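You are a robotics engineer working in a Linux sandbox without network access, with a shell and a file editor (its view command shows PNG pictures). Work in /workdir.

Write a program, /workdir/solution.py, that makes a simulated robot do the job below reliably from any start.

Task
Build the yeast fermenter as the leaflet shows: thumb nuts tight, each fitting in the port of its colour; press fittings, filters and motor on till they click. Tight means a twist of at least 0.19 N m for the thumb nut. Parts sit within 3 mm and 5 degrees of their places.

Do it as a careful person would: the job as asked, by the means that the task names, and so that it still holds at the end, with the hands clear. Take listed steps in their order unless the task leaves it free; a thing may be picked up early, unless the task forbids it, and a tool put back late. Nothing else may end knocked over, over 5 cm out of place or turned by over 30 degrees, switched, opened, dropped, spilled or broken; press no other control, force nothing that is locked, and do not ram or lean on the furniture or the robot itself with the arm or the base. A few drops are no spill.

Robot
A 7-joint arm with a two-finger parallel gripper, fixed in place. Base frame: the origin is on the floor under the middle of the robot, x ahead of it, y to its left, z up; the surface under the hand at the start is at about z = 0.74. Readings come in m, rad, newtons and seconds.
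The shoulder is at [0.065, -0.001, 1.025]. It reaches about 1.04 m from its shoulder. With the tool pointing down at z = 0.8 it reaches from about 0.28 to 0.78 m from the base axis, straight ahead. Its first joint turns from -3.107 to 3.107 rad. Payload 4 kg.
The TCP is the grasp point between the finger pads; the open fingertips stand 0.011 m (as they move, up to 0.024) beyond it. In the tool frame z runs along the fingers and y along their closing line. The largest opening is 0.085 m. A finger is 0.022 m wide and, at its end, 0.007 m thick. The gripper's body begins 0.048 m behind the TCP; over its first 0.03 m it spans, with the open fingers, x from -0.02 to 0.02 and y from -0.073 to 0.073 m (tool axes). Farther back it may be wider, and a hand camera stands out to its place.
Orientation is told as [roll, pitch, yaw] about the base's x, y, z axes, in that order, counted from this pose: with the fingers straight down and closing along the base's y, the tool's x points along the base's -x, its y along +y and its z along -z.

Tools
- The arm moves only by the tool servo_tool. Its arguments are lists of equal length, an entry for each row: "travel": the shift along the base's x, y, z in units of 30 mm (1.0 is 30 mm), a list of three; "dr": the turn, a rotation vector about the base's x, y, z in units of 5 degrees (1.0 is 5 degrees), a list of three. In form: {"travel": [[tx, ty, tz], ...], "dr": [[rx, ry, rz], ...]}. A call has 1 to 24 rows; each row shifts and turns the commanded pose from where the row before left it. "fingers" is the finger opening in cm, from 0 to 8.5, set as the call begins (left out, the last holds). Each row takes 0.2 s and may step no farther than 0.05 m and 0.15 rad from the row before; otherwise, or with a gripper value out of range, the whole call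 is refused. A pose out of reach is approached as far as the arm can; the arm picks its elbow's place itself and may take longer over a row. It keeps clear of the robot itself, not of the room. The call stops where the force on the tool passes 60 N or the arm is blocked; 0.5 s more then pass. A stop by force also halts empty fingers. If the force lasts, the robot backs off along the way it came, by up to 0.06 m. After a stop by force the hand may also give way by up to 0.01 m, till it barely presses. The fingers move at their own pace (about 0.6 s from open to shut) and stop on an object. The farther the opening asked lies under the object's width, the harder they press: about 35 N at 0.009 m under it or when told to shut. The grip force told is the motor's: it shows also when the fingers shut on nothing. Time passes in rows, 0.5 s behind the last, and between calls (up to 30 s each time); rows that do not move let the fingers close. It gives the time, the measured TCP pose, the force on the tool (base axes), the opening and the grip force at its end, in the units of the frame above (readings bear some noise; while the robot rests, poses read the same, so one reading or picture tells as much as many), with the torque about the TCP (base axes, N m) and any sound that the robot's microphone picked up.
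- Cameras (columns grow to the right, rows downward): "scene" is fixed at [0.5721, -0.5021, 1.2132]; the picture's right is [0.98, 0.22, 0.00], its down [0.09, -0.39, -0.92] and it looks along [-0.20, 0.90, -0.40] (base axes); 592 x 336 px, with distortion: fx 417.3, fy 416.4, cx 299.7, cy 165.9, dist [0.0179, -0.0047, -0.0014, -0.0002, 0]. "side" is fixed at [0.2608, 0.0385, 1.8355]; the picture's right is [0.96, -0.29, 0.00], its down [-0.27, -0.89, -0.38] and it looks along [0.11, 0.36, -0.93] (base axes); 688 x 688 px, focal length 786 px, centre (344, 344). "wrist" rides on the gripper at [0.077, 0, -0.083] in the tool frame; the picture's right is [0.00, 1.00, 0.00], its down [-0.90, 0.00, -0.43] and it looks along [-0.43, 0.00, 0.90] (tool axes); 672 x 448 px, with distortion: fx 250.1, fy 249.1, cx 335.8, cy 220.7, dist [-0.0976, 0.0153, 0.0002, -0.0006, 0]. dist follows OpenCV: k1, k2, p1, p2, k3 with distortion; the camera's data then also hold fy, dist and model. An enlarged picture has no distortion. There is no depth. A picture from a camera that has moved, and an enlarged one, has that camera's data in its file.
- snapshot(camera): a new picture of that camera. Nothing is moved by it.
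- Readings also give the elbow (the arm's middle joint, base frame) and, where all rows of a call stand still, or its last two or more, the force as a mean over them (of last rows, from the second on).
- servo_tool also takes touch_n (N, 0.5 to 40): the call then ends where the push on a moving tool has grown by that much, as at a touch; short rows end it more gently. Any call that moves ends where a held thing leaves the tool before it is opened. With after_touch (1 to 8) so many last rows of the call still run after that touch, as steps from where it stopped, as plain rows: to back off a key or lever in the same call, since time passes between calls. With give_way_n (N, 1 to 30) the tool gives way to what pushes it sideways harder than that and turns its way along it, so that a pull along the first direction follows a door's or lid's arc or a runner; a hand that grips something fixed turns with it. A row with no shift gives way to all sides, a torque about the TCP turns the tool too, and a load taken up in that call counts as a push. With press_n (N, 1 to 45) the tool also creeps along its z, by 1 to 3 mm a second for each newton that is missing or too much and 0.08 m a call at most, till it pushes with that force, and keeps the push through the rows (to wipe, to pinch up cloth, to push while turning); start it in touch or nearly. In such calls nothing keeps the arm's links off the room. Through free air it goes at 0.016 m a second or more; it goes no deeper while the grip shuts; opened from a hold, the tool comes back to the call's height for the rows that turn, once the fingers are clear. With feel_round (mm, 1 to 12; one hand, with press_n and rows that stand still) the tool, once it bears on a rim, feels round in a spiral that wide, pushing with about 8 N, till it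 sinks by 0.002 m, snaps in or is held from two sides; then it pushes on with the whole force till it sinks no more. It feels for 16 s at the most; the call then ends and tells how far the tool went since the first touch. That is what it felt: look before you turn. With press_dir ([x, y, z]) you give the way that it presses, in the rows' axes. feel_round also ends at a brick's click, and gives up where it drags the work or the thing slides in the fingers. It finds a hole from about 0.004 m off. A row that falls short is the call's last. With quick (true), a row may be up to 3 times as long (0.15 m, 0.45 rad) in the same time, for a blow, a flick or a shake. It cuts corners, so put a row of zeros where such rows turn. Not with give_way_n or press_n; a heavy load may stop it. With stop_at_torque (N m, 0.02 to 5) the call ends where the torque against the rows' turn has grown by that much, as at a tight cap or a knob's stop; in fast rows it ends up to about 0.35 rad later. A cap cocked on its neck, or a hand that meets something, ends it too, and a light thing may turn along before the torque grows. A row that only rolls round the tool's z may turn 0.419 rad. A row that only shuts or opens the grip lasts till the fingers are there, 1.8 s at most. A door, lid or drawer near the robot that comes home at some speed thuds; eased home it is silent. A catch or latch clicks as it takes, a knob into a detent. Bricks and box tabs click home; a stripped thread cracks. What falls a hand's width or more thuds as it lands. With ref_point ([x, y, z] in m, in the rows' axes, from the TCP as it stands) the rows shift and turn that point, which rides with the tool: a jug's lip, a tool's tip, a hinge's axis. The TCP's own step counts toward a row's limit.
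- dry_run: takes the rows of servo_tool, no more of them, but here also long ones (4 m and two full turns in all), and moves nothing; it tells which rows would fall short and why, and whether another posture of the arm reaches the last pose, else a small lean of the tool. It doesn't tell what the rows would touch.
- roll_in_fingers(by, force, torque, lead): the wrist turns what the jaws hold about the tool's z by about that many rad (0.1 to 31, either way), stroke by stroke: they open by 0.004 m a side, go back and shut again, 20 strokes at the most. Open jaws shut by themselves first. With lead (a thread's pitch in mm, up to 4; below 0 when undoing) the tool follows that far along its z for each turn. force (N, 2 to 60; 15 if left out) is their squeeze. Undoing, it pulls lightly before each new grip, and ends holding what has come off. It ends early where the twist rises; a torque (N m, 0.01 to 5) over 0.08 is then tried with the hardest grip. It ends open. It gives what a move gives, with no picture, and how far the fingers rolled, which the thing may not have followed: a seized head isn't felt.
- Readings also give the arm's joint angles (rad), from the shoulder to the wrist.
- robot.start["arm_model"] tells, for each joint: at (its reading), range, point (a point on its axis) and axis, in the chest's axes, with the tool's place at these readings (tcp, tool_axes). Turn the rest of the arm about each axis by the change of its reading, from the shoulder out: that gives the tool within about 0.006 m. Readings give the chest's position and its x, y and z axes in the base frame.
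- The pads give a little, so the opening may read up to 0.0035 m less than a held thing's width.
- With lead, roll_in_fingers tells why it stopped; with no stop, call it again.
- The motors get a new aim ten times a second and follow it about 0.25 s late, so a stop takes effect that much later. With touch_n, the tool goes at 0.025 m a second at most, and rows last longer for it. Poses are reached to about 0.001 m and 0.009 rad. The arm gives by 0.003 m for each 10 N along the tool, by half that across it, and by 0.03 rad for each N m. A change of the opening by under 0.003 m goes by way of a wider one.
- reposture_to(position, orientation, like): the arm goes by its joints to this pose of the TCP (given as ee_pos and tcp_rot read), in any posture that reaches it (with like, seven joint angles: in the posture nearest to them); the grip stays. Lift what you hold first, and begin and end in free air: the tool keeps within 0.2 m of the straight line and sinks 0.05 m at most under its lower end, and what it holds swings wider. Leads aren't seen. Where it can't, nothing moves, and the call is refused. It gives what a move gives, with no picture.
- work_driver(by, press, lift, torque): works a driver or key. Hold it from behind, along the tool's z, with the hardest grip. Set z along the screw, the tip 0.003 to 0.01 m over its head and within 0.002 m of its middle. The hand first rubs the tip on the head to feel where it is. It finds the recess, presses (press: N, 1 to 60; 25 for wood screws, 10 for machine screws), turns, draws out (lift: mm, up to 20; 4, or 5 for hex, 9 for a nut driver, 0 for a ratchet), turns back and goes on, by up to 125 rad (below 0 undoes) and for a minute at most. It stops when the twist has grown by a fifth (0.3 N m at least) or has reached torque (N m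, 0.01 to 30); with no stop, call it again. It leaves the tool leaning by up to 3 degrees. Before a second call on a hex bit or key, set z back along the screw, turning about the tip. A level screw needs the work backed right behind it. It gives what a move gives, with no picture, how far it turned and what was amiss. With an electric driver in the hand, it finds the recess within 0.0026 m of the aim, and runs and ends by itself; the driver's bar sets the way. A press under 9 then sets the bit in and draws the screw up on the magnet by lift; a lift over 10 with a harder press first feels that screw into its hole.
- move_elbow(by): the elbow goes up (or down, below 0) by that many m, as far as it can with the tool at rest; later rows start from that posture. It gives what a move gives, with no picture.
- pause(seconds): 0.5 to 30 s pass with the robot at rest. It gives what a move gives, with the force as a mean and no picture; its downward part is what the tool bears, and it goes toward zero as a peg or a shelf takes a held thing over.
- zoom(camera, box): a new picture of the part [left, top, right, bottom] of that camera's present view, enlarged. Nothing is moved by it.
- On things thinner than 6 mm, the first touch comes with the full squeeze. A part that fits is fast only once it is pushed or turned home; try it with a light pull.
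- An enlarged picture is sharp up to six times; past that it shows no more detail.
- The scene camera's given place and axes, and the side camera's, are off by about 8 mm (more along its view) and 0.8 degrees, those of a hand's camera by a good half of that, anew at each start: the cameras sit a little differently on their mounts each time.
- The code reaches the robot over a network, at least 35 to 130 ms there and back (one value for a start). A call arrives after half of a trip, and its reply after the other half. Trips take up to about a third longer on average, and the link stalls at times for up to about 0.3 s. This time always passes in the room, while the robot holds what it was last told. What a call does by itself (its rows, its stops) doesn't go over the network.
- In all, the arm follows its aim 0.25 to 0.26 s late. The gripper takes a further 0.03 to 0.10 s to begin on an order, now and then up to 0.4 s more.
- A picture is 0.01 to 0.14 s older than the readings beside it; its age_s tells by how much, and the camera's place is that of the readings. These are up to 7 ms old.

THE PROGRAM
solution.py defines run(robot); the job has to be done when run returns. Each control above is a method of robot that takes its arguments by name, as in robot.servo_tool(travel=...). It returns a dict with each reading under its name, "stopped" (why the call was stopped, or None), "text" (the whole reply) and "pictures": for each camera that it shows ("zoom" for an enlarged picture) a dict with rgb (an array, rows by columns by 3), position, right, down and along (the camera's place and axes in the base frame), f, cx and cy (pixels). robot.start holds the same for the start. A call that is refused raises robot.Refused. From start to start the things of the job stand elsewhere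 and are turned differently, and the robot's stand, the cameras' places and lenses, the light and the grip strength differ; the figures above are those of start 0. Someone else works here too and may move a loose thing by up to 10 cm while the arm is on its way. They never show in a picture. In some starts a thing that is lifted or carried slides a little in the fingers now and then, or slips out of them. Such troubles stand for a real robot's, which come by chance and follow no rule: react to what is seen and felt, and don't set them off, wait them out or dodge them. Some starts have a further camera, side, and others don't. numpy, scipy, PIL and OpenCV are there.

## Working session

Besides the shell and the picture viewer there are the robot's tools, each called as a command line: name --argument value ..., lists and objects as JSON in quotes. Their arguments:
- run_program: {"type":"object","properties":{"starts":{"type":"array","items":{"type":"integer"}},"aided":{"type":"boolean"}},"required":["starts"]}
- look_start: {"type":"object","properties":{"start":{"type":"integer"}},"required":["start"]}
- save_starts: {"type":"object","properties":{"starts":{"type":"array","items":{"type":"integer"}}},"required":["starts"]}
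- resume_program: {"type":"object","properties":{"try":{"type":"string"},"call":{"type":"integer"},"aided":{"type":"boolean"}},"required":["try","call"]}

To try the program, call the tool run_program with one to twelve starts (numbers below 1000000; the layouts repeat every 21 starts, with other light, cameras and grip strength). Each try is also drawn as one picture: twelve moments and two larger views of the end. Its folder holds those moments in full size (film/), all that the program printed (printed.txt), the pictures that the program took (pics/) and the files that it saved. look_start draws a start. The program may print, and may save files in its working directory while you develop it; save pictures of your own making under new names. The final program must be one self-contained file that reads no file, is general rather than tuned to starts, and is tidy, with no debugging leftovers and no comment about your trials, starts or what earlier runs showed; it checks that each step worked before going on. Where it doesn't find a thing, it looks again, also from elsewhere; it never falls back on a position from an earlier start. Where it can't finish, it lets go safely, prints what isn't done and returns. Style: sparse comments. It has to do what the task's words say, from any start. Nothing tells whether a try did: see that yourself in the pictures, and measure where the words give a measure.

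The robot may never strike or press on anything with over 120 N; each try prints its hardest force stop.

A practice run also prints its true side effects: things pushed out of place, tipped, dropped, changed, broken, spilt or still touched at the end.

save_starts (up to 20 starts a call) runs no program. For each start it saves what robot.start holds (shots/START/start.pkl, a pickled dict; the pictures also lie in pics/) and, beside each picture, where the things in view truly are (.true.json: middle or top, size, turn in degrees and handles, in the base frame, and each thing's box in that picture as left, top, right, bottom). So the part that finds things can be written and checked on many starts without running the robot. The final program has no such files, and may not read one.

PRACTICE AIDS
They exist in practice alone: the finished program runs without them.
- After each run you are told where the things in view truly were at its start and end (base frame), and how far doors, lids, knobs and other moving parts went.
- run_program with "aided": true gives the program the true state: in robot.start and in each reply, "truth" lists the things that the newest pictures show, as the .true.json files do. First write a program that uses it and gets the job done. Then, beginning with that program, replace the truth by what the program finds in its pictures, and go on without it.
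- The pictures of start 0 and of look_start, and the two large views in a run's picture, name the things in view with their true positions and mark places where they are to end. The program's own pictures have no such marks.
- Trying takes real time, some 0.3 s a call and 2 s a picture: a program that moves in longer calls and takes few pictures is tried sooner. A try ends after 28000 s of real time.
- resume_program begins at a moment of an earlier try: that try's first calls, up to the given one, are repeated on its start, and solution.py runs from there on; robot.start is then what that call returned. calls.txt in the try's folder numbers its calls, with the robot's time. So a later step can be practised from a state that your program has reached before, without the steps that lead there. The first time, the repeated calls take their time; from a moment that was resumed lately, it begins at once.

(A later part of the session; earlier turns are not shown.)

```bash
cd /workdir; ls runs/023_start102/film | tail -3; for s in 100 101 102 103 104 105 106 107 108 109 110 111; do echo $s $(grep "^ screw" runs/023_start$s/log.txt | awk '{printf "%s:%s ", $3, substr($4,1,4)}') snaps=$(grep -c "snap" runs/023_start$s/log.txt) crack=$(grep -ci "crack\|thud" runs/023_start$s/log.txt); done; grep " roll_" runs/023_start102/log.txt | sed -n '7p;10p' | cut -c1-520; for s in 100 101 103 104 110; do python3 dev/story.py 023_start$s "" 8 | cut -c1-260; done
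```

```text
09_1136s.png
10_1260s.png
11_1401s.png
100 3:None 2:None 1:None 1:11.2 2:8.53 3:9.44 1:0.2 2:0.2 snaps=9 crack=0
101 3:None 2:None 1:None 1:11.2 2:7.59 3:9.79 1:0.2 2:0.36 snaps=9 crack=0
102 3:None 2:None 1:None 1:11.1 2:8.20 3:9.00 1:0.2 2:0.96 snaps=9 crack=0
103 3:None 2:None 1:None 1:10.9 2:8.01 3:9.00 1:0.27 2:0.82 snaps=9 crack=0
104 3:None 2:None 1:None 1:10.7 2:8.74 3:9.09 1:0.2 2:0.64 snaps=1 crack=1
105 3:None 2:None 1:None 1:10.8 2:8.95 3:9.46 1:0.2 2:0.36 snaps=9 crack=0
106 3:None 2:None 1:None 1:11.1 2:8.43 3:9.44 1:0.2 2:0.78 snaps=9 crack=0
107 3:None 2:None 1:None 1:10.8 2:9.39 3:9.25 1:0.2 2:0.2 snaps=9 crack=0
108 3:None 2:None 1:None 1:10.9 2:8.97 3:9.54 1:0.50 2:0.31 snaps=9 crack=0
109 3:None 2:None 1:None 1:10.5 2:8.46 3:9.44 1:0.2 2:0.2 snaps=9 crack=0
110 3:None 2:None 1:None 1:10.7 2:9.12 3:10.1 1:4.62 2:0.2 3:0.96 snaps=9 crack=0
111 3:None 2:None 1:None 1:11.2 2:8.74 3:9.35 1:0.29 2:0.36 snaps=9 crack=0
  #291 t=956/2363 roll_0 {'by': 15.0, 'force': 15, 'torque': 0.26, 'lead': 1.0} p=[577.6, 59.5, 920.8] F=[0.08, -0.06, 0.0] T=[-0.04, -0.01, -0.02] w=38.3/0 j3,7=0.2,-1.0 the twist at the wrist rose to the torque asked for ['fingers rolled: 11.188', 'strokes: 6', 'stopped: the twist at the wrist rose to the torque asked for']
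  #310 t=1102/2823 roll_0 {'by': 15.0, 'force': 15, 'torque': 0.26, 'lead': 1.0} p=[578.3, 59.7, 920.9] F=[-0.16, -0.12, -0.1] T=[0.01, 0.0, 0.0] w=38.2/0 j3,7=0.3,-0.2 the twist at the wrist rose to the torque asked for ['fingers rolled: 0.192', 'strokes: 2', 'stopped: the twist at the wrist rose to the torque asked for']
181 nut 1 :: #188!the fingers do not get round it 
94 upper impeller :: #103!WAY row 7: LEFT | I+136:1.38 lean=8 err=[0 0 -0] ttilt=8 
107 glass :: #115!WAY row 8: LEFT | I+148:1.99 lean=0 err=[0 -0 0] ttilt=0 
291 green probe :: pick  slant=10 tilt=10 | #298!WAY row 12: LEFT | I+332:1.25 lean=90 err=[0 1 1] ttilt=88 | #331!there is no way to reach it | #334!there is no way to reach it | #336!there is no way to reach it | #338!there is no way to reach it | #340!there
179 head plate :: #186!WAY row 10: LEFT | I+219:1.51 lean=0 err=[-0 -0 0] ttilt=0 
```

View /workdir/runs/023_start102/film.png

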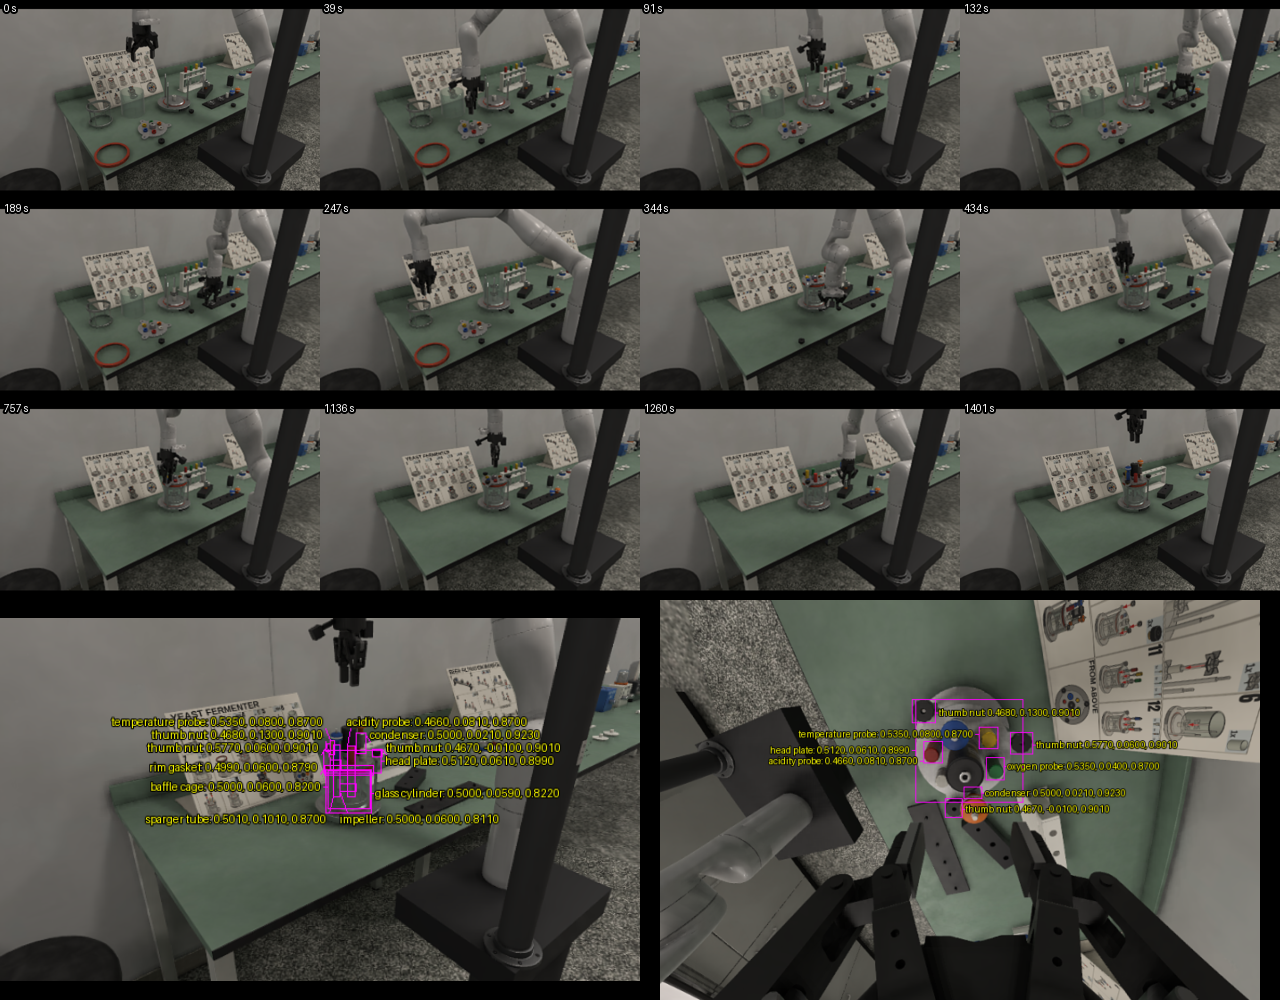

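```bash
cd /workdir && ls src dev && wc -l src/* && cat src/a_geo.py src/b_models.py
```

```text
dev:
L.sh
M0.pkl
M11.pkl
ba0.py
bias.py
build.py
data.py
drops.py
ed.py
exp1.py
exp10.py
exp11.py
exp12.py
exp13.py
exp2.py
exp3.py
exp4.py
exp5.py
exp6.py
exp7.py
exp8.py
exp9.py
exp_base.py
hooks.py
ins.py
m1.png
m2.png
m3.png
meas.py
meas2.py
meas3.py
mont.py
mount0.npy
refit.py
showlog.py
slides.py
slips.py
src_backup2
src_backup3
src_backup4
story.py
t1.py
t2.py
t3.py
t4.py
t5.py
t6.py
t7.py
tab.py
tries.py
vis0.py
widths.py

src:
a_geo.py
b_models.py
c_vision.py
d_arm.py
e_search.py
f_job.py
  112 src/a_geo.py
  127 src/b_models.py
  252 src/c_vision.py
  278 src/d_arm.py
  174 src/e_search.py
  780 src/f_job.py
 1723 total
"""Builds the yeast fermenter of the leaflet. Lengths are in mm and angles in rad."""
from contextlib import suppress
from functools import cached_property, lru_cache, partial
from itertools import islice, product
from typing import NamedTuple

import cv2
import numpy as np
from scipy.ndimage import maximum_filter1d
from scipy.signal import fftconvolve
from scipy.spatial.transform import Rotation

BENCH = 740.0
UP = np.array([0.0, 0.0, 1.0])
FINGERS_DOWN = np.diag([-1.0, 1.0, -1.0])


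class Trouble(Exception):
    """A step did not work."""


class BadGrip(Trouble):
    """The part has to be gripped anew."""


# ---------------------------------------------------------------- geometry

def spin(vector):
    return Rotation.from_rotvec(vector).as_matrix()


def turn(angle):
    return spin([0.0, 0.0, angle])


def twist(matrix):
    return Rotation.from_matrix(matrix).as_rotvec()


def wrap(angle):
    return (angle + np.pi) % (2 * np.pi) - np.pi


def unit(vector):
    return vector / (np.linalg.norm(vector, axis=-1, keepdims=True) + 1e-12)


def polar(radius, angle, z=0.0):
    return np.stack(np.broadcast_arrays(radius * np.cos(angle), radius * np.sin(angle), z), -1)


def bearing(vector):
    return np.arctan2(vector[1], vector[0])


def gap(a, b):
    return float(np.hypot(a[0] - b[0], a[1] - b[1]))


def axes_round(y, z):
    """Axes with this y, and z as near to the given one as can be."""
    x = unit(np.cross(y, z))
    return np.column_stack([x, y, np.cross(x, y)])


class Pose:
    def __init__(self, p=(0.0, 0.0, 0.0), R=None):
        self.p = np.array(p, float)
        self.R = np.eye(3) if R is None else R

    def __matmul__(self, other):
        return Pose(self(other.p), self.R @ other.R)

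    def __call__(self, points):
        points = np.asarray(points, float)
        return (points.reshape(-1, 3) @ self.R.T + self.p).reshape(points.shape)

    def inv(self):
        return Pose(-self.R.T @ self.p, self.R.T)

    def shifted(self, by):
        return Pose(self.p + by, self.R)

    def raised(self, by):
        return self.shifted(by * UP)

    def backed(self, by):
        return self.shifted(-by * self.R[:, 2])

    def turned(self, vector, about):
        R = spin(vector)
        return Pose(R @ (self.p - about) + about, R @ self.R)

    @property
    def yaw(self):
        return bearing(self.R[:, 1]) - np.pi / 2

    @property
    def lean(self):
        return float(np.arccos(np.clip(self.R[2, 2], -1, 1)))


def leaning(pose):
    """Axes with the same z as the pose, and a level y."""
    return turn(bearing(pose.R[:, 2])) @ spin([0.0, pose.lean, 0.0])


def hand_axes(yaw, tilt=0.0):
    """Closing line level; a positive tilt points the fingers toward the camera's side."""
    return turn(yaw) @ spin([0.0, tilt, 0.0]) @ FINGERS_DOWN


# ---------------------------------------------------------------- shapes of the parts

class Round:
    """A solid of revolution, from the (radius, height) corners of its section."""
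    CELL = 0.2

    def __init__(self, corners, at=(0.0, 0.0, 0.0), clear=False):
        self.corners, self.at = np.array(corners, float), np.array(at, float)
        self.low = self.corners[:, 1].min()
        cells = (self.corners - [0, self.low]) / self.CELL + [0, 2]
        solid = np.zeros((int(cells[:, 1].max()) + 4, int(cells[:, 0].max()) + 4), np.uint8)
        if not clear:
            cv2.fillPoly(solid, [np.round(cells).astype(np.int32)], 1)
        self.solid = cv2.erode(solid, np.ones((4, 4), np.uint8), anchor=(1, 1)) > 0

    def holds(self, points):
        q = points - self.at
        row = np.clip((q[..., 2] - self.low) / self.CELL + 2.5, 0, self.solid.shape[0] - 1)
        col = np.minimum(np.hypot(q[..., 0], q[..., 1]) / self.CELL + 0.5, self.solid.shape[1] - 1)
        return self.solid[row.astype(int), col.astype(int)]

    def edges(self, eye, step):
        eye = eye - self.at
        for (r, z), (r2, z2) in zip(self.corners, np.roll(self.corners, -1, 0)):
            if r > 0:
                count = int(np.clip(2 * np.pi * r / step, 16, 150))
                around = np.arange(count) * 2 * np.pi / count
                yield polar(r, around, z) + self.at, polar(1.0, around + np.pi / 2)
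            if min(r, r2) > 0 and abs(z2 - z) > 2:
                cosine = (r + (r2 - r) / (z2 - z) * (eye[2] - z)) / (np.hypot(*eye[:2]) + 1e-9)
                for side in (-1, 1) if abs(cosine) < 1 else ():
                    angle = bearing(eye) + side * np.arccos(cosine)
                    yield straight(polar(r, angle, z) + self.at, polar(r2, angle, z2) + self.at, step)


def straight(a, b, step):
    count = int(np.ceil(np.linalg.norm(b - a) / step))
    points = a + np.outer((np.arange(count) + 0.5) / count, b - a)
    return points, np.tile(unit(b - a), (count, 1))


class Model:
    """Round solids and loose straight edges; z = 0 is the underside."""

    def __init__(self, *rounds, lines=(), step=1.0):
        self.rounds, self.lines, self.step = rounds, lines, step
        self.corners = np.concatenate([r.corners + [np.hypot(*r.at[:2]), r.at[2]] for r in rounds]
                                      + [[(np.hypot(*end[:2]), end[2]) for end in line] for line in lines])
        self.radius, self.height = self.corners.max(0)
        self.middle, self.size = self.height / 2 * UP, np.hypot(2 * self.radius, self.height)
        self.posts = [(np.zeros(3), self.radius, lines[0][0][2])] if lines else []
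        for shape in rounds:
            steps = shape.corners[[not ((shape.corners >= c).all(1) & (shape.corners != c).any(1)).any() for c in shape.corners]]
            self.posts += [(shape.at, r, z) for r, z in steps]

    def lowest(self, pose):
        return pose.p[2] + (self.corners @ [-np.sin(pose.lean), np.cos(pose.lean)]).min()

    def resting(self, point, R):
        """The pose with the middle over the point and the lowest edge at its height."""
        pose = Pose(point - R @ self.middle, R)
        return pose.raised(point[2] - self.lowest(pose))

    def holds(self, points):
        inside = (abs(points - self.middle) < [self.radius, self.radius, self.height / 2]).all(-1)
        inside[inside] = np.any([r.holds(points[inside]) for r in self.rounds], 0)
        return inside

    def edges(self, eye):
        found = [edge for r in self.rounds for edge in r.edges(eye, self.step)]
        found += [straight(a, b, self.step) for a, b in self.lines]
        points, tangents = (np.concatenate(part) for part in zip(*found))
        sight_lines = points[:, None] + unit(eye - points)[:, None] * np.geomspace(0.6, 130, 44)[:, None]
        seen = ~self.holds(sight_lines).any(1)
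        return points[seen], tangents[seen]


def solid(*corners, at=(0.0, 0.0, 0.0)):
    return Round([(0, corners[0][1]), *corners, (0, corners[-1][1])], at)


def fins(count, inner, outer, thickness, z):
    return [(turn(a) @ [inner, y, z], turn(a) @ [outer, y, z])
            for a in np.arange(count) * 2 * np.pi / count for y in (-thickness / 2, thickness / 2)]


def head(z):
    return [(9.1, z), (9.1, z + 33), (8.2, z + 34)]


def nipple(z):
    return [(4, z), (4, z + 7), (2.5, z + 10)]


STUDS = polar(77.0, np.radians([90, 205, 335]))
COLOURS = ("orange", "green", "yellow", "blue", "red", "white")
PORTS = dict(zip(COLOURS, polar(40.0, np.radians(60 * np.arange(6)), 18.0)))

BASE = Model(
    solid((90, 5), (90, 21), (89, 22), (60.5, 22.2), (55.3, 22.4), (55.3, 25), (51, 30)),
    Round([(11, 30), (11, 57.5), (6.7, 57.5), (4.2, 55), (4.2, 30)]),
    *[solid((4, 22), (4, 144), (3, 144), (3, 160), (2.2, 161), at=stud) for stud in STUDS], step=2.0)
PLATE = Model(
    Round([(4.5, 0), (66, 0), (66, 7.5), (15, 8), (15, 27.3), (13.5, 29.1), (4.5, 29.2)]),
    *[Round([(9.7, 8), (9.7, 17.7), (7.8, 18), (6.3, 16.3), (6.3, 8)], port * [1, 1, 0]) for port in PORTS.values()],
    *[Round([(3.6, 8), (3.6, 7.9)], stud) for stud in STUDS], step=1.5)
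SHAFT = Model(solid((2.5, 0), (4, 2), (4, 28), (7, 28), (7, 34), (4, 34), (4, 131), (2.3, 135)), step=1.5)
IMPELLER = Model(
    Round([(4.2, 1.3), (5.6, 0), (8.7, 0), (8.7, 6), (17.7, 6), (17.7, 8), (8.7, 8), (8.7, 14), (5.6, 14), (4.2, 12.7)]),
    lines=fins(6, 11.5, 24, 1.5, 14))
SPACER = Model(Round([(4.2, 0), (8, 0), (8, 28), (5.6, 28), (4.2, 26.6)]))
GLASS = Model(Round([(55.8, 0), (60, 0), (60, 120), (55.8, 120)], clear=True), step=2.5)
CAGE = Model(*[Round([(51.5, z), (54.5, z), (54.5, z + 10), (51.5, z + 10)]) for z in (5.5, 85.5)],
             lines=fins(4, 47, 53.5, 2, 100) + [(polar(r, a, 100), polar(r, a)) for a in np.arange(4) * np.pi / 2 for r in (47, 53)],
             step=2.5)
GASKET = Model(Round([(60.5, 0), (64.7, 0), (64.7, 12), (55.5, 12), (55.5, 9), (60.5, 9)]), step=2.5)
NUT = Model(Round([(4.2, 0), (7.8, 0), (7.8, 6), (13, 6), (13, 17), (3.2, 17), (3.2, 1)]))
PROBE = Model(solid((4, 0), (6, 3), (6, 100), *head(100)), step=1.5)
THIN_PROBE = Model(solid((1.5, 0), (2, 2), (2, 66), (6, 78), (6, 100), *head(100)), step=1.5)
SPARGER = Model(solid((5, 0), (5, 14), (3, 16), (3, 76), (6, 88), (6, 110), *head(110), *nipple(144)), step=1.5)
CONDENSER = Model(solid((4.5, 0), (6, 2), (6, 22), (9, 22), (9, 32), (11, 34), (11, 72), (8.8, 74.3), *nipple(74.3)))
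PLUG = Model(solid((4.5, 0), (6, 2), (6, 22), (9.3, 22), (9.3, 41), (8.3, 42)))
FILTER = Model(solid((7.5, 0), (7.5, 13), (15, 14.5), (15, 19.5), (15, 24), (15, 28.7), (3, 31), (3, 37), (3.7, 38.5), (2.3, 43)))
MOTOR = Model(Round([(15.3, 0), (20, 0), (20, 14), (20, 73), (18, 75.5), (5.8, 75.5), (5.8, 81), (2.8, 81),
                     (2.8, 70), (0, 70), (0, 14), (15.3, 14)]))
```

```bash
cd /workdir && cat src/d_arm.py
```

```text
# ---------------------------------------------------------------- the arm

SHOULDER = np.array([60.0, 0.0, 1025.0])
UPPER_ARM, FOREARM, WRIST = 420.8, 314.4, 309.5


class Posture:
    """The arm at a pose of the hand, with the elbow up; `margin` tells how far the pose lies inside its reach."""

    def __init__(self, hand):
        x, y, z = hand.R.T
        self.wrist = hand.p - WRIST * z
        out = self.wrist - SHOULDER
        length = np.linalg.norm(out)
        bend = np.arccos(np.clip((length ** 2 + FOREARM ** 2 - UPPER_ARM ** 2) / (2 * length * FOREARM), -1, 1))
        slope = np.arcsin(out[2] / length) - bend
        self.forearm, self.side = polar(np.cos(slope), bearing(out), np.sin(slope)), polar(1.0, bearing(out) + np.pi / 2)
        flex, hinge = np.arccos(np.clip(self.forearm @ z, -1, 1)), unit(np.cross(self.forearm, z))
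        over = hinge @ self.side < -0.35
        self.awkward = over or flex < 0.3
        self.roll = wrap(np.arctan2(x @ hinge, -y @ hinge) + np.pi * over)
        self.margin = min(UPPER_ARM + FOREARM - 8 - length, length - 255, 200 * (2.0 - flex))

    def underside(self):
        rim = np.array([48 * self.side, -48 * self.side, -48 * UP, 48 * np.cross(self.forearm, self.side)])
        return np.concatenate([self.wrist - back * self.forearm + rim for back in range(0, 200, 40)])


@lru_cache(maxsize=4)
def hand_cloud(opening):
    """Points on the outside of the hand, in tool axes."""
    tip, half = fingertips(opening), opening / 2
    finger = [(11, half, tip - 36), (11, half, tip), (11, half + 7, tip), (11, half + 13.5, tip - 8),
              (11, half + 14, tip - 30), (19, half + 16, tip - 38), (14, half + 34, tip - 42),
              (14, 64 + 0.13 * opening, -62), (14, 64 + 0.13 * opening, -100)]
    knuckle = [(19, half + 1, tip - 38), (19, 13, -48), (20, 0, -48), (38, 0, -78)]
    points = [straight(np.multiply(a, [sx, sy, 1.0]), np.multiply(b, [sx, sy, 1.0]) + 1e-3, 7)[0]
              for chain in (finger, knuckle) for a, b in zip(chain, chain[1:]) for sx in (-1, 0, 1) for sy in (-1, 1)]
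    points += [np.multiply(finger[1:3], [sx, sy, 1]) for sx in (-1, 1) for sy in (-1, 1)]
    around = np.arange(24) * np.pi / 12
    points += [polar(r, around, z) for r, z in ((40, -80), (44, -110), (47, -150), (48, -200), (48, -260))]
    camera = product(np.linspace(64, 101, 6), np.linspace(-16, 16, 5), (-74, -113))
    bracket = product((48, 56), (-10, 0, 10), (-96,))
    sensor = product(np.linspace(42, 78, 5), np.linspace(-49, 49, 13), (-138, -172))
    return np.concatenate(points + [np.array([*camera, *bracket, *sensor])])


def prism(a, b, top, radius=0.0, half_width=0.0):
    """An obstacle that stands on the bench: a strip from a to b, grown by a radius."""
    return (a[0] + b[0]) / 2, (a[1] + b[1]) / 2, bearing(b - a), gap(a, b) / 2, half_width, radius, top


def beside(points, obstacles):
    """How far each point lies beside and above each obstacle near them."""
    def side(points, obstacles):
        x, y, angle, half_length, half_width, radius, _ = obstacles.T
        x, y = points[:, :1] - x, points[:, 1:2] - y
        u = abs(x * np.cos(angle) + y * np.sin(angle)) - half_length
        v = abs(y * np.cos(angle) - x * np.sin(angle)) - half_width
        return np.hypot(np.maximum(u, 0), np.maximum(v, 0)) + np.minimum(np.maximum(u, v), 0) - radius

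    obstacles, middle = np.array(obstacles).reshape(-1, 7), points.mean(0)
    near = side(middle[None], obstacles)[0] < np.hypot(*(points - middle)[:, :2].T).max() + 30
    near &= obstacles[:, -1] > points[:, 2].min() - 30
    return side(points, obstacles[near]), points[:, 2:] - obstacles[near, -1]


class Obstacles(list):
    def holds(self, points):
        if not points.size:
            return np.zeros(points.shape[:-1], bool)
        side, above = beside(points.reshape(-1, 3), self)
        return (np.maximum(side, above) < -1.5).any(1).reshape(points.shape[:-1])


def clearance(points, obstacles):
    side, above = beside(points, obstacles)
    apart = np.where((side > 0) & (above > 0), np.hypot(side, above), np.maximum(side, above))
    return apart.min(initial=30.0)


def strain(hand, opening, obstacles, lift):
    """What speaks against a pose of the hand: its reach, the wrist's angle, and the room round it and its way in."""
    posture = Posture(hand)
    roll, margin = abs(posture.roll), min(posture.margin, Posture(hand.raised(lift)).margin)
    if margin < 0 or roll > 2.75:
        return np.inf
    points = np.concatenate([hand(hand_cloud(opening)), hand(hand_cloud(opening)[::3] - 45 * UP), posture.underside()])
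    room = min(clearance(points, obstacles), 20)
    if room < 0.5 or points[:, 2].min() < BENCH + 0.5:
        return np.inf
    return (0.6 * max(15 - margin, 0) + 5 * roll + 60 * max(roll - 2.1, 0) + 130 * posture.awkward
            + 1.2 * (20 - room) + 25 * max(4 - room, 0))


def rise_needed(points, obstacles, margin):
    side, above = beside(points, obstacles)
    return margin - np.min(above[side < 20], initial=points[:, 2].min() - BENCH)


def between(start, goal, step):
    shift, rotation = goal.p - start.p, twist(goal.R @ start.R.T)
    rows = int(max(1, np.ceil(np.linalg.norm(shift) / step), np.ceil(np.linalg.norm(rotation) / 0.142)))
    return [Pose(start.p + shift * k / rows, spin(rotation * k / rows) @ start.R) for k in range(1, rows + 1)]


def paced(corners, step):
    """Rows along a chain of poses, with a gentle start and stop."""
    pairs = list(zip(corners, corners[1:]))
    turns = [twist(b.R @ a.R.T) for a, b in pairs]
    costs = [max(np.linalg.norm(b.p - a.p) / step, np.linalg.norm(w) / 0.14, 1e-6) for (a, b), w in zip(pairs, turns)]
    marks = np.concatenate([[0], np.cumsum(costs)])
    if marks[-1] < 0.01:
        return []
    shares = np.ones(int(np.ceil(marks[-1])) + 1)
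    shares[[0, -1]] = 0.5
    poses = []
    for mark in np.cumsum(shares) / shares.sum() * marks[-1]:
        k = min(np.searchsorted(marks, mark), len(pairs)) - 1
        (a, b), s = pairs[k], (mark - marks[k]) / costs[k]
        poses.append(Pose(a.p + (b.p - a.p) * s, spin(turns[k] * s) @ a.R))
    return poses


class Arm:
    def __init__(self, robot):
        self.robot, self.reply = robot, robot.start
        self.aim = self.hand
        self.mount = CAMERA
        self.lens = Lens(robot.start["pictures"]["wrist"])
        self.heard = ""

    @property
    def hand(self):
        R = Rotation.from_euler("xyz", self.reply["tcp_rot"]).as_matrix() @ FINGERS_DOWN
        return Pose(np.array(self.reply["ee_pos"]) * 1000, R)

    @property
    def opening(self):
        return self.reply["grip_width"] * 1000

    @property
    def force(self):
        return np.array(self.reply.get("mean force", self.reply["force"]))

    def is_at(self, pose, slack=3.0):
        return abs(self.hand.p - pose.p).max() < slack and abs(twist(self.hand.R @ pose.R.T)).max() < slack / 100

    def call(self, control, **arguments):
        try:
            self.reply = getattr(self.robot, control)(**arguments)
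        except self.robot.Refused as refusal:
            raise Trouble(f"{control} was refused: {refusal}") from None
        self.heard += self.reply["text"]
        return self.reply

    def follow(self, poses, opening=None, **options):
        """Moves through the poses, one to a row; tells why it stopped short, if it did."""
        if opening is not None:
            options["fingers"] = float(np.clip(opening, 0, 85)) / 10
        while poses:
            poses = between(self.aim, poses[0], 48) + poses[1:]
            chain, poses = [self.aim, *poses[:24]], poses[24:]
            self.call("servo_tool", **options,
                      travel=[((b.p - a.p) / 30).tolist() for a, b in zip(chain, chain[1:])],
                      dr=[(twist(b.R @ a.R.T) / np.radians(5)).tolist() for a, b in zip(chain, chain[1:])])
            arrived = self.is_at(chain[-1]) and not (self.reply["stopped"] or "press_n" in options)
            self.aim = chain[-1] if arrived else self.hand
            if self.reply["stopped"]:
                break
        return self.reply["stopped"]

    def line(self, goal, step=40.0, rest=0, **options):
        return self.follow(between(self.aim, goal, step) + [goal] * rest, **options)

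    def fingers(self, opening):
        self.follow([self.aim], opening)

    def settle_at(self, goal, tolerance):
        """Goes to the goal and takes out what the arm misses it by, sideways."""
        if self.aim.p[2] - goal.p[2] > 25:
            self.descend(self.aim.p[2] - goal.p[2] - 15, 8)
        self.line(goal, 20, rest=2)
        for _ in range(4):
            miss = (goal.p - self.hand.p) * [1, 1, 0]
            if abs(miss).max() < tolerance:
                break
            self.line(self.aim.shifted(0.7 * miss), rest=2)

    def descend(self, depth, touch, way=-UP):
        """Straight on, slowly at both ends, till the hand touches; tells if it did."""
        slow = np.arange(0.0, 12.0, 2.0)
        depths = np.unique(np.clip(np.concatenate([slow + 2, np.arange(12, depth - 10, 30), depth - slow]), 0, depth))
        return self.follow([self.aim.shifted(d * way) for d in depths], touch_n=touch)

    def way(self, goal, heights):
        """Poses across to the goal at these heights, turning the way that the wrist allows."""
        start = self.aim
        swing = wrap(bearing(goal.p - SHOULDER) - bearing(start.p - SHOULDER))
        yaw = Posture(goal).roll - self.reply["joint angles"][6] + swing
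        yaw += wrap(goal.yaw - start.yaw - yaw)
        leans = [turn(-pose.yaw) @ pose.R for pose in (start, goal)]
        tipping = twist(leans[1] @ leans[0].T)
        poses = []
        for s, z in zip(np.linspace(0, 1, len(heights)), heights):
            p = start.p + (goal.p - start.p) * s
            pose = Pose([*p[:2], z], turn(start.yaw + yaw * s) @ spin(tipping * s) @ leans[0])
            outward = polar(2.0, bearing(p - SHOULDER)) * (1 if gap(p, SHOULDER) < 400 else -1)
            for _ in range(80):
                if Posture(pose).margin >= 0:
                    break
                pose = pose.shifted(outward)
            poses.append(pose)
        return poses

    def travel(self, goal, body, obstacles, laden, opening):
        """Takes the body (points in tool axes) over the obstacles; a load goes calmly and no higher than it must."""
        heights = np.linspace(self.aim.p[2], goal.p[2], 31)
        if laden:
            heights[:] = heights.min()
        for _ in range(4):
            way = self.way(goal, heights)
            rises = np.array([rise_needed(pose(body), obstacles, 12 if laden else 18) for pose in way])
            if rises.max() < 0.5:
                break
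            needed = maximum_filter1d((heights + rises) * (rises > 0), 3 if laden else 61)
            heights = np.maximum(heights, needed)
        heights = np.minimum(np.maximum.accumulate(heights), np.maximum.accumulate(heights[::-1])[::-1])
        way = self.way(goal, heights)
        if laden:
            up, on = [], paced([self.aim, *way, goal], 22)
        else:
            up, on = paced([self.aim, way[0]], 44), paced(way, 44) + paced([way[-1], goal], 44)
        if (up and self.follow(up)) or self.follow(on + [goal] * 3, opening):
            raise Trouble(f"the arm stopped on its way: {self.reply['stopped']}")
        if abs(self.reply["joint angles"][2]) > 0.6:
            self.call("move_elbow", by=0.3)
            self.aim = self.hand
            self.line(goal, rest=3)

    def rise(self, height):
        if self.aim.p[2] < height:
            top = self.way(self.aim, [height])[0]
            self.follow(paced([self.aim, self.aim.raised((height - self.aim.p[2]) / 2), top], 40))

    def unwind(self):
        """Rises clear of everything and takes the usual posture."""
        self.rise(BENCH + 400)
        azimuth = bearing(self.aim.p - SHOULDER)
        self.reposture([Pose(SHOULDER * [1, 1, 0] + polar(radius, azimuth, BENCH + 400), hand_axes(azimuth + np.pi))
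                        for radius in (480, 520, 440)])

    def reposture(self, goals):
        """Goes to the first goal that it can, with the elbow up and the wrist in the middle of its range."""
        for goal in goals:
            like = [float(bearing(goal.p - SHOULDER)), 0.3, 0.0, 1.4, 0.0, 1.3, float(Posture(goal).roll)]
            orientation = Rotation.from_matrix(goal.R @ FINGERS_DOWN).as_euler("xyz")
            with suppress(Trouble):
                self.call("reposture_to", position=(goal.p / 1000).tolist(), orientation=orientation.tolist(), like=like)
                self.aim = self.hand
                return

    def view_of(self, points):
        """A wrist picture, enlarged to show just these points."""
        pixels = self.lens.project((self.hand @ self.mount).inv()(points))
        low, high = np.clip(pixels.min(0), 0, self.lens.size), np.clip(pixels.max(0), 0, self.lens.size)
        return self.view((low + high) / 2 / self.lens.size, np.clip(((high - low) / self.lens.size).max(), 1 / 6, 1))

    def view(self, middle=(0.5, 0.5), share=1.0):
        if share > 0.95:
            picture = self.robot.snapshot(camera="wrist")["pictures"]["wrist"]
        else:
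            middle = np.clip(middle, share / 2, 1 - share / 2)
            box = np.concatenate([(middle + side * share / 2) * self.lens.size for side in (-1, 1)])
            picture = self.robot.zoom(camera="wrist", box=box.round().astype(int).tolist())["pictures"]["zoom"]
        return View(picture, Pose(self.hand.p, camera_axes(picture) @ CAMERA.R.T), self.mount, self.opening)
```

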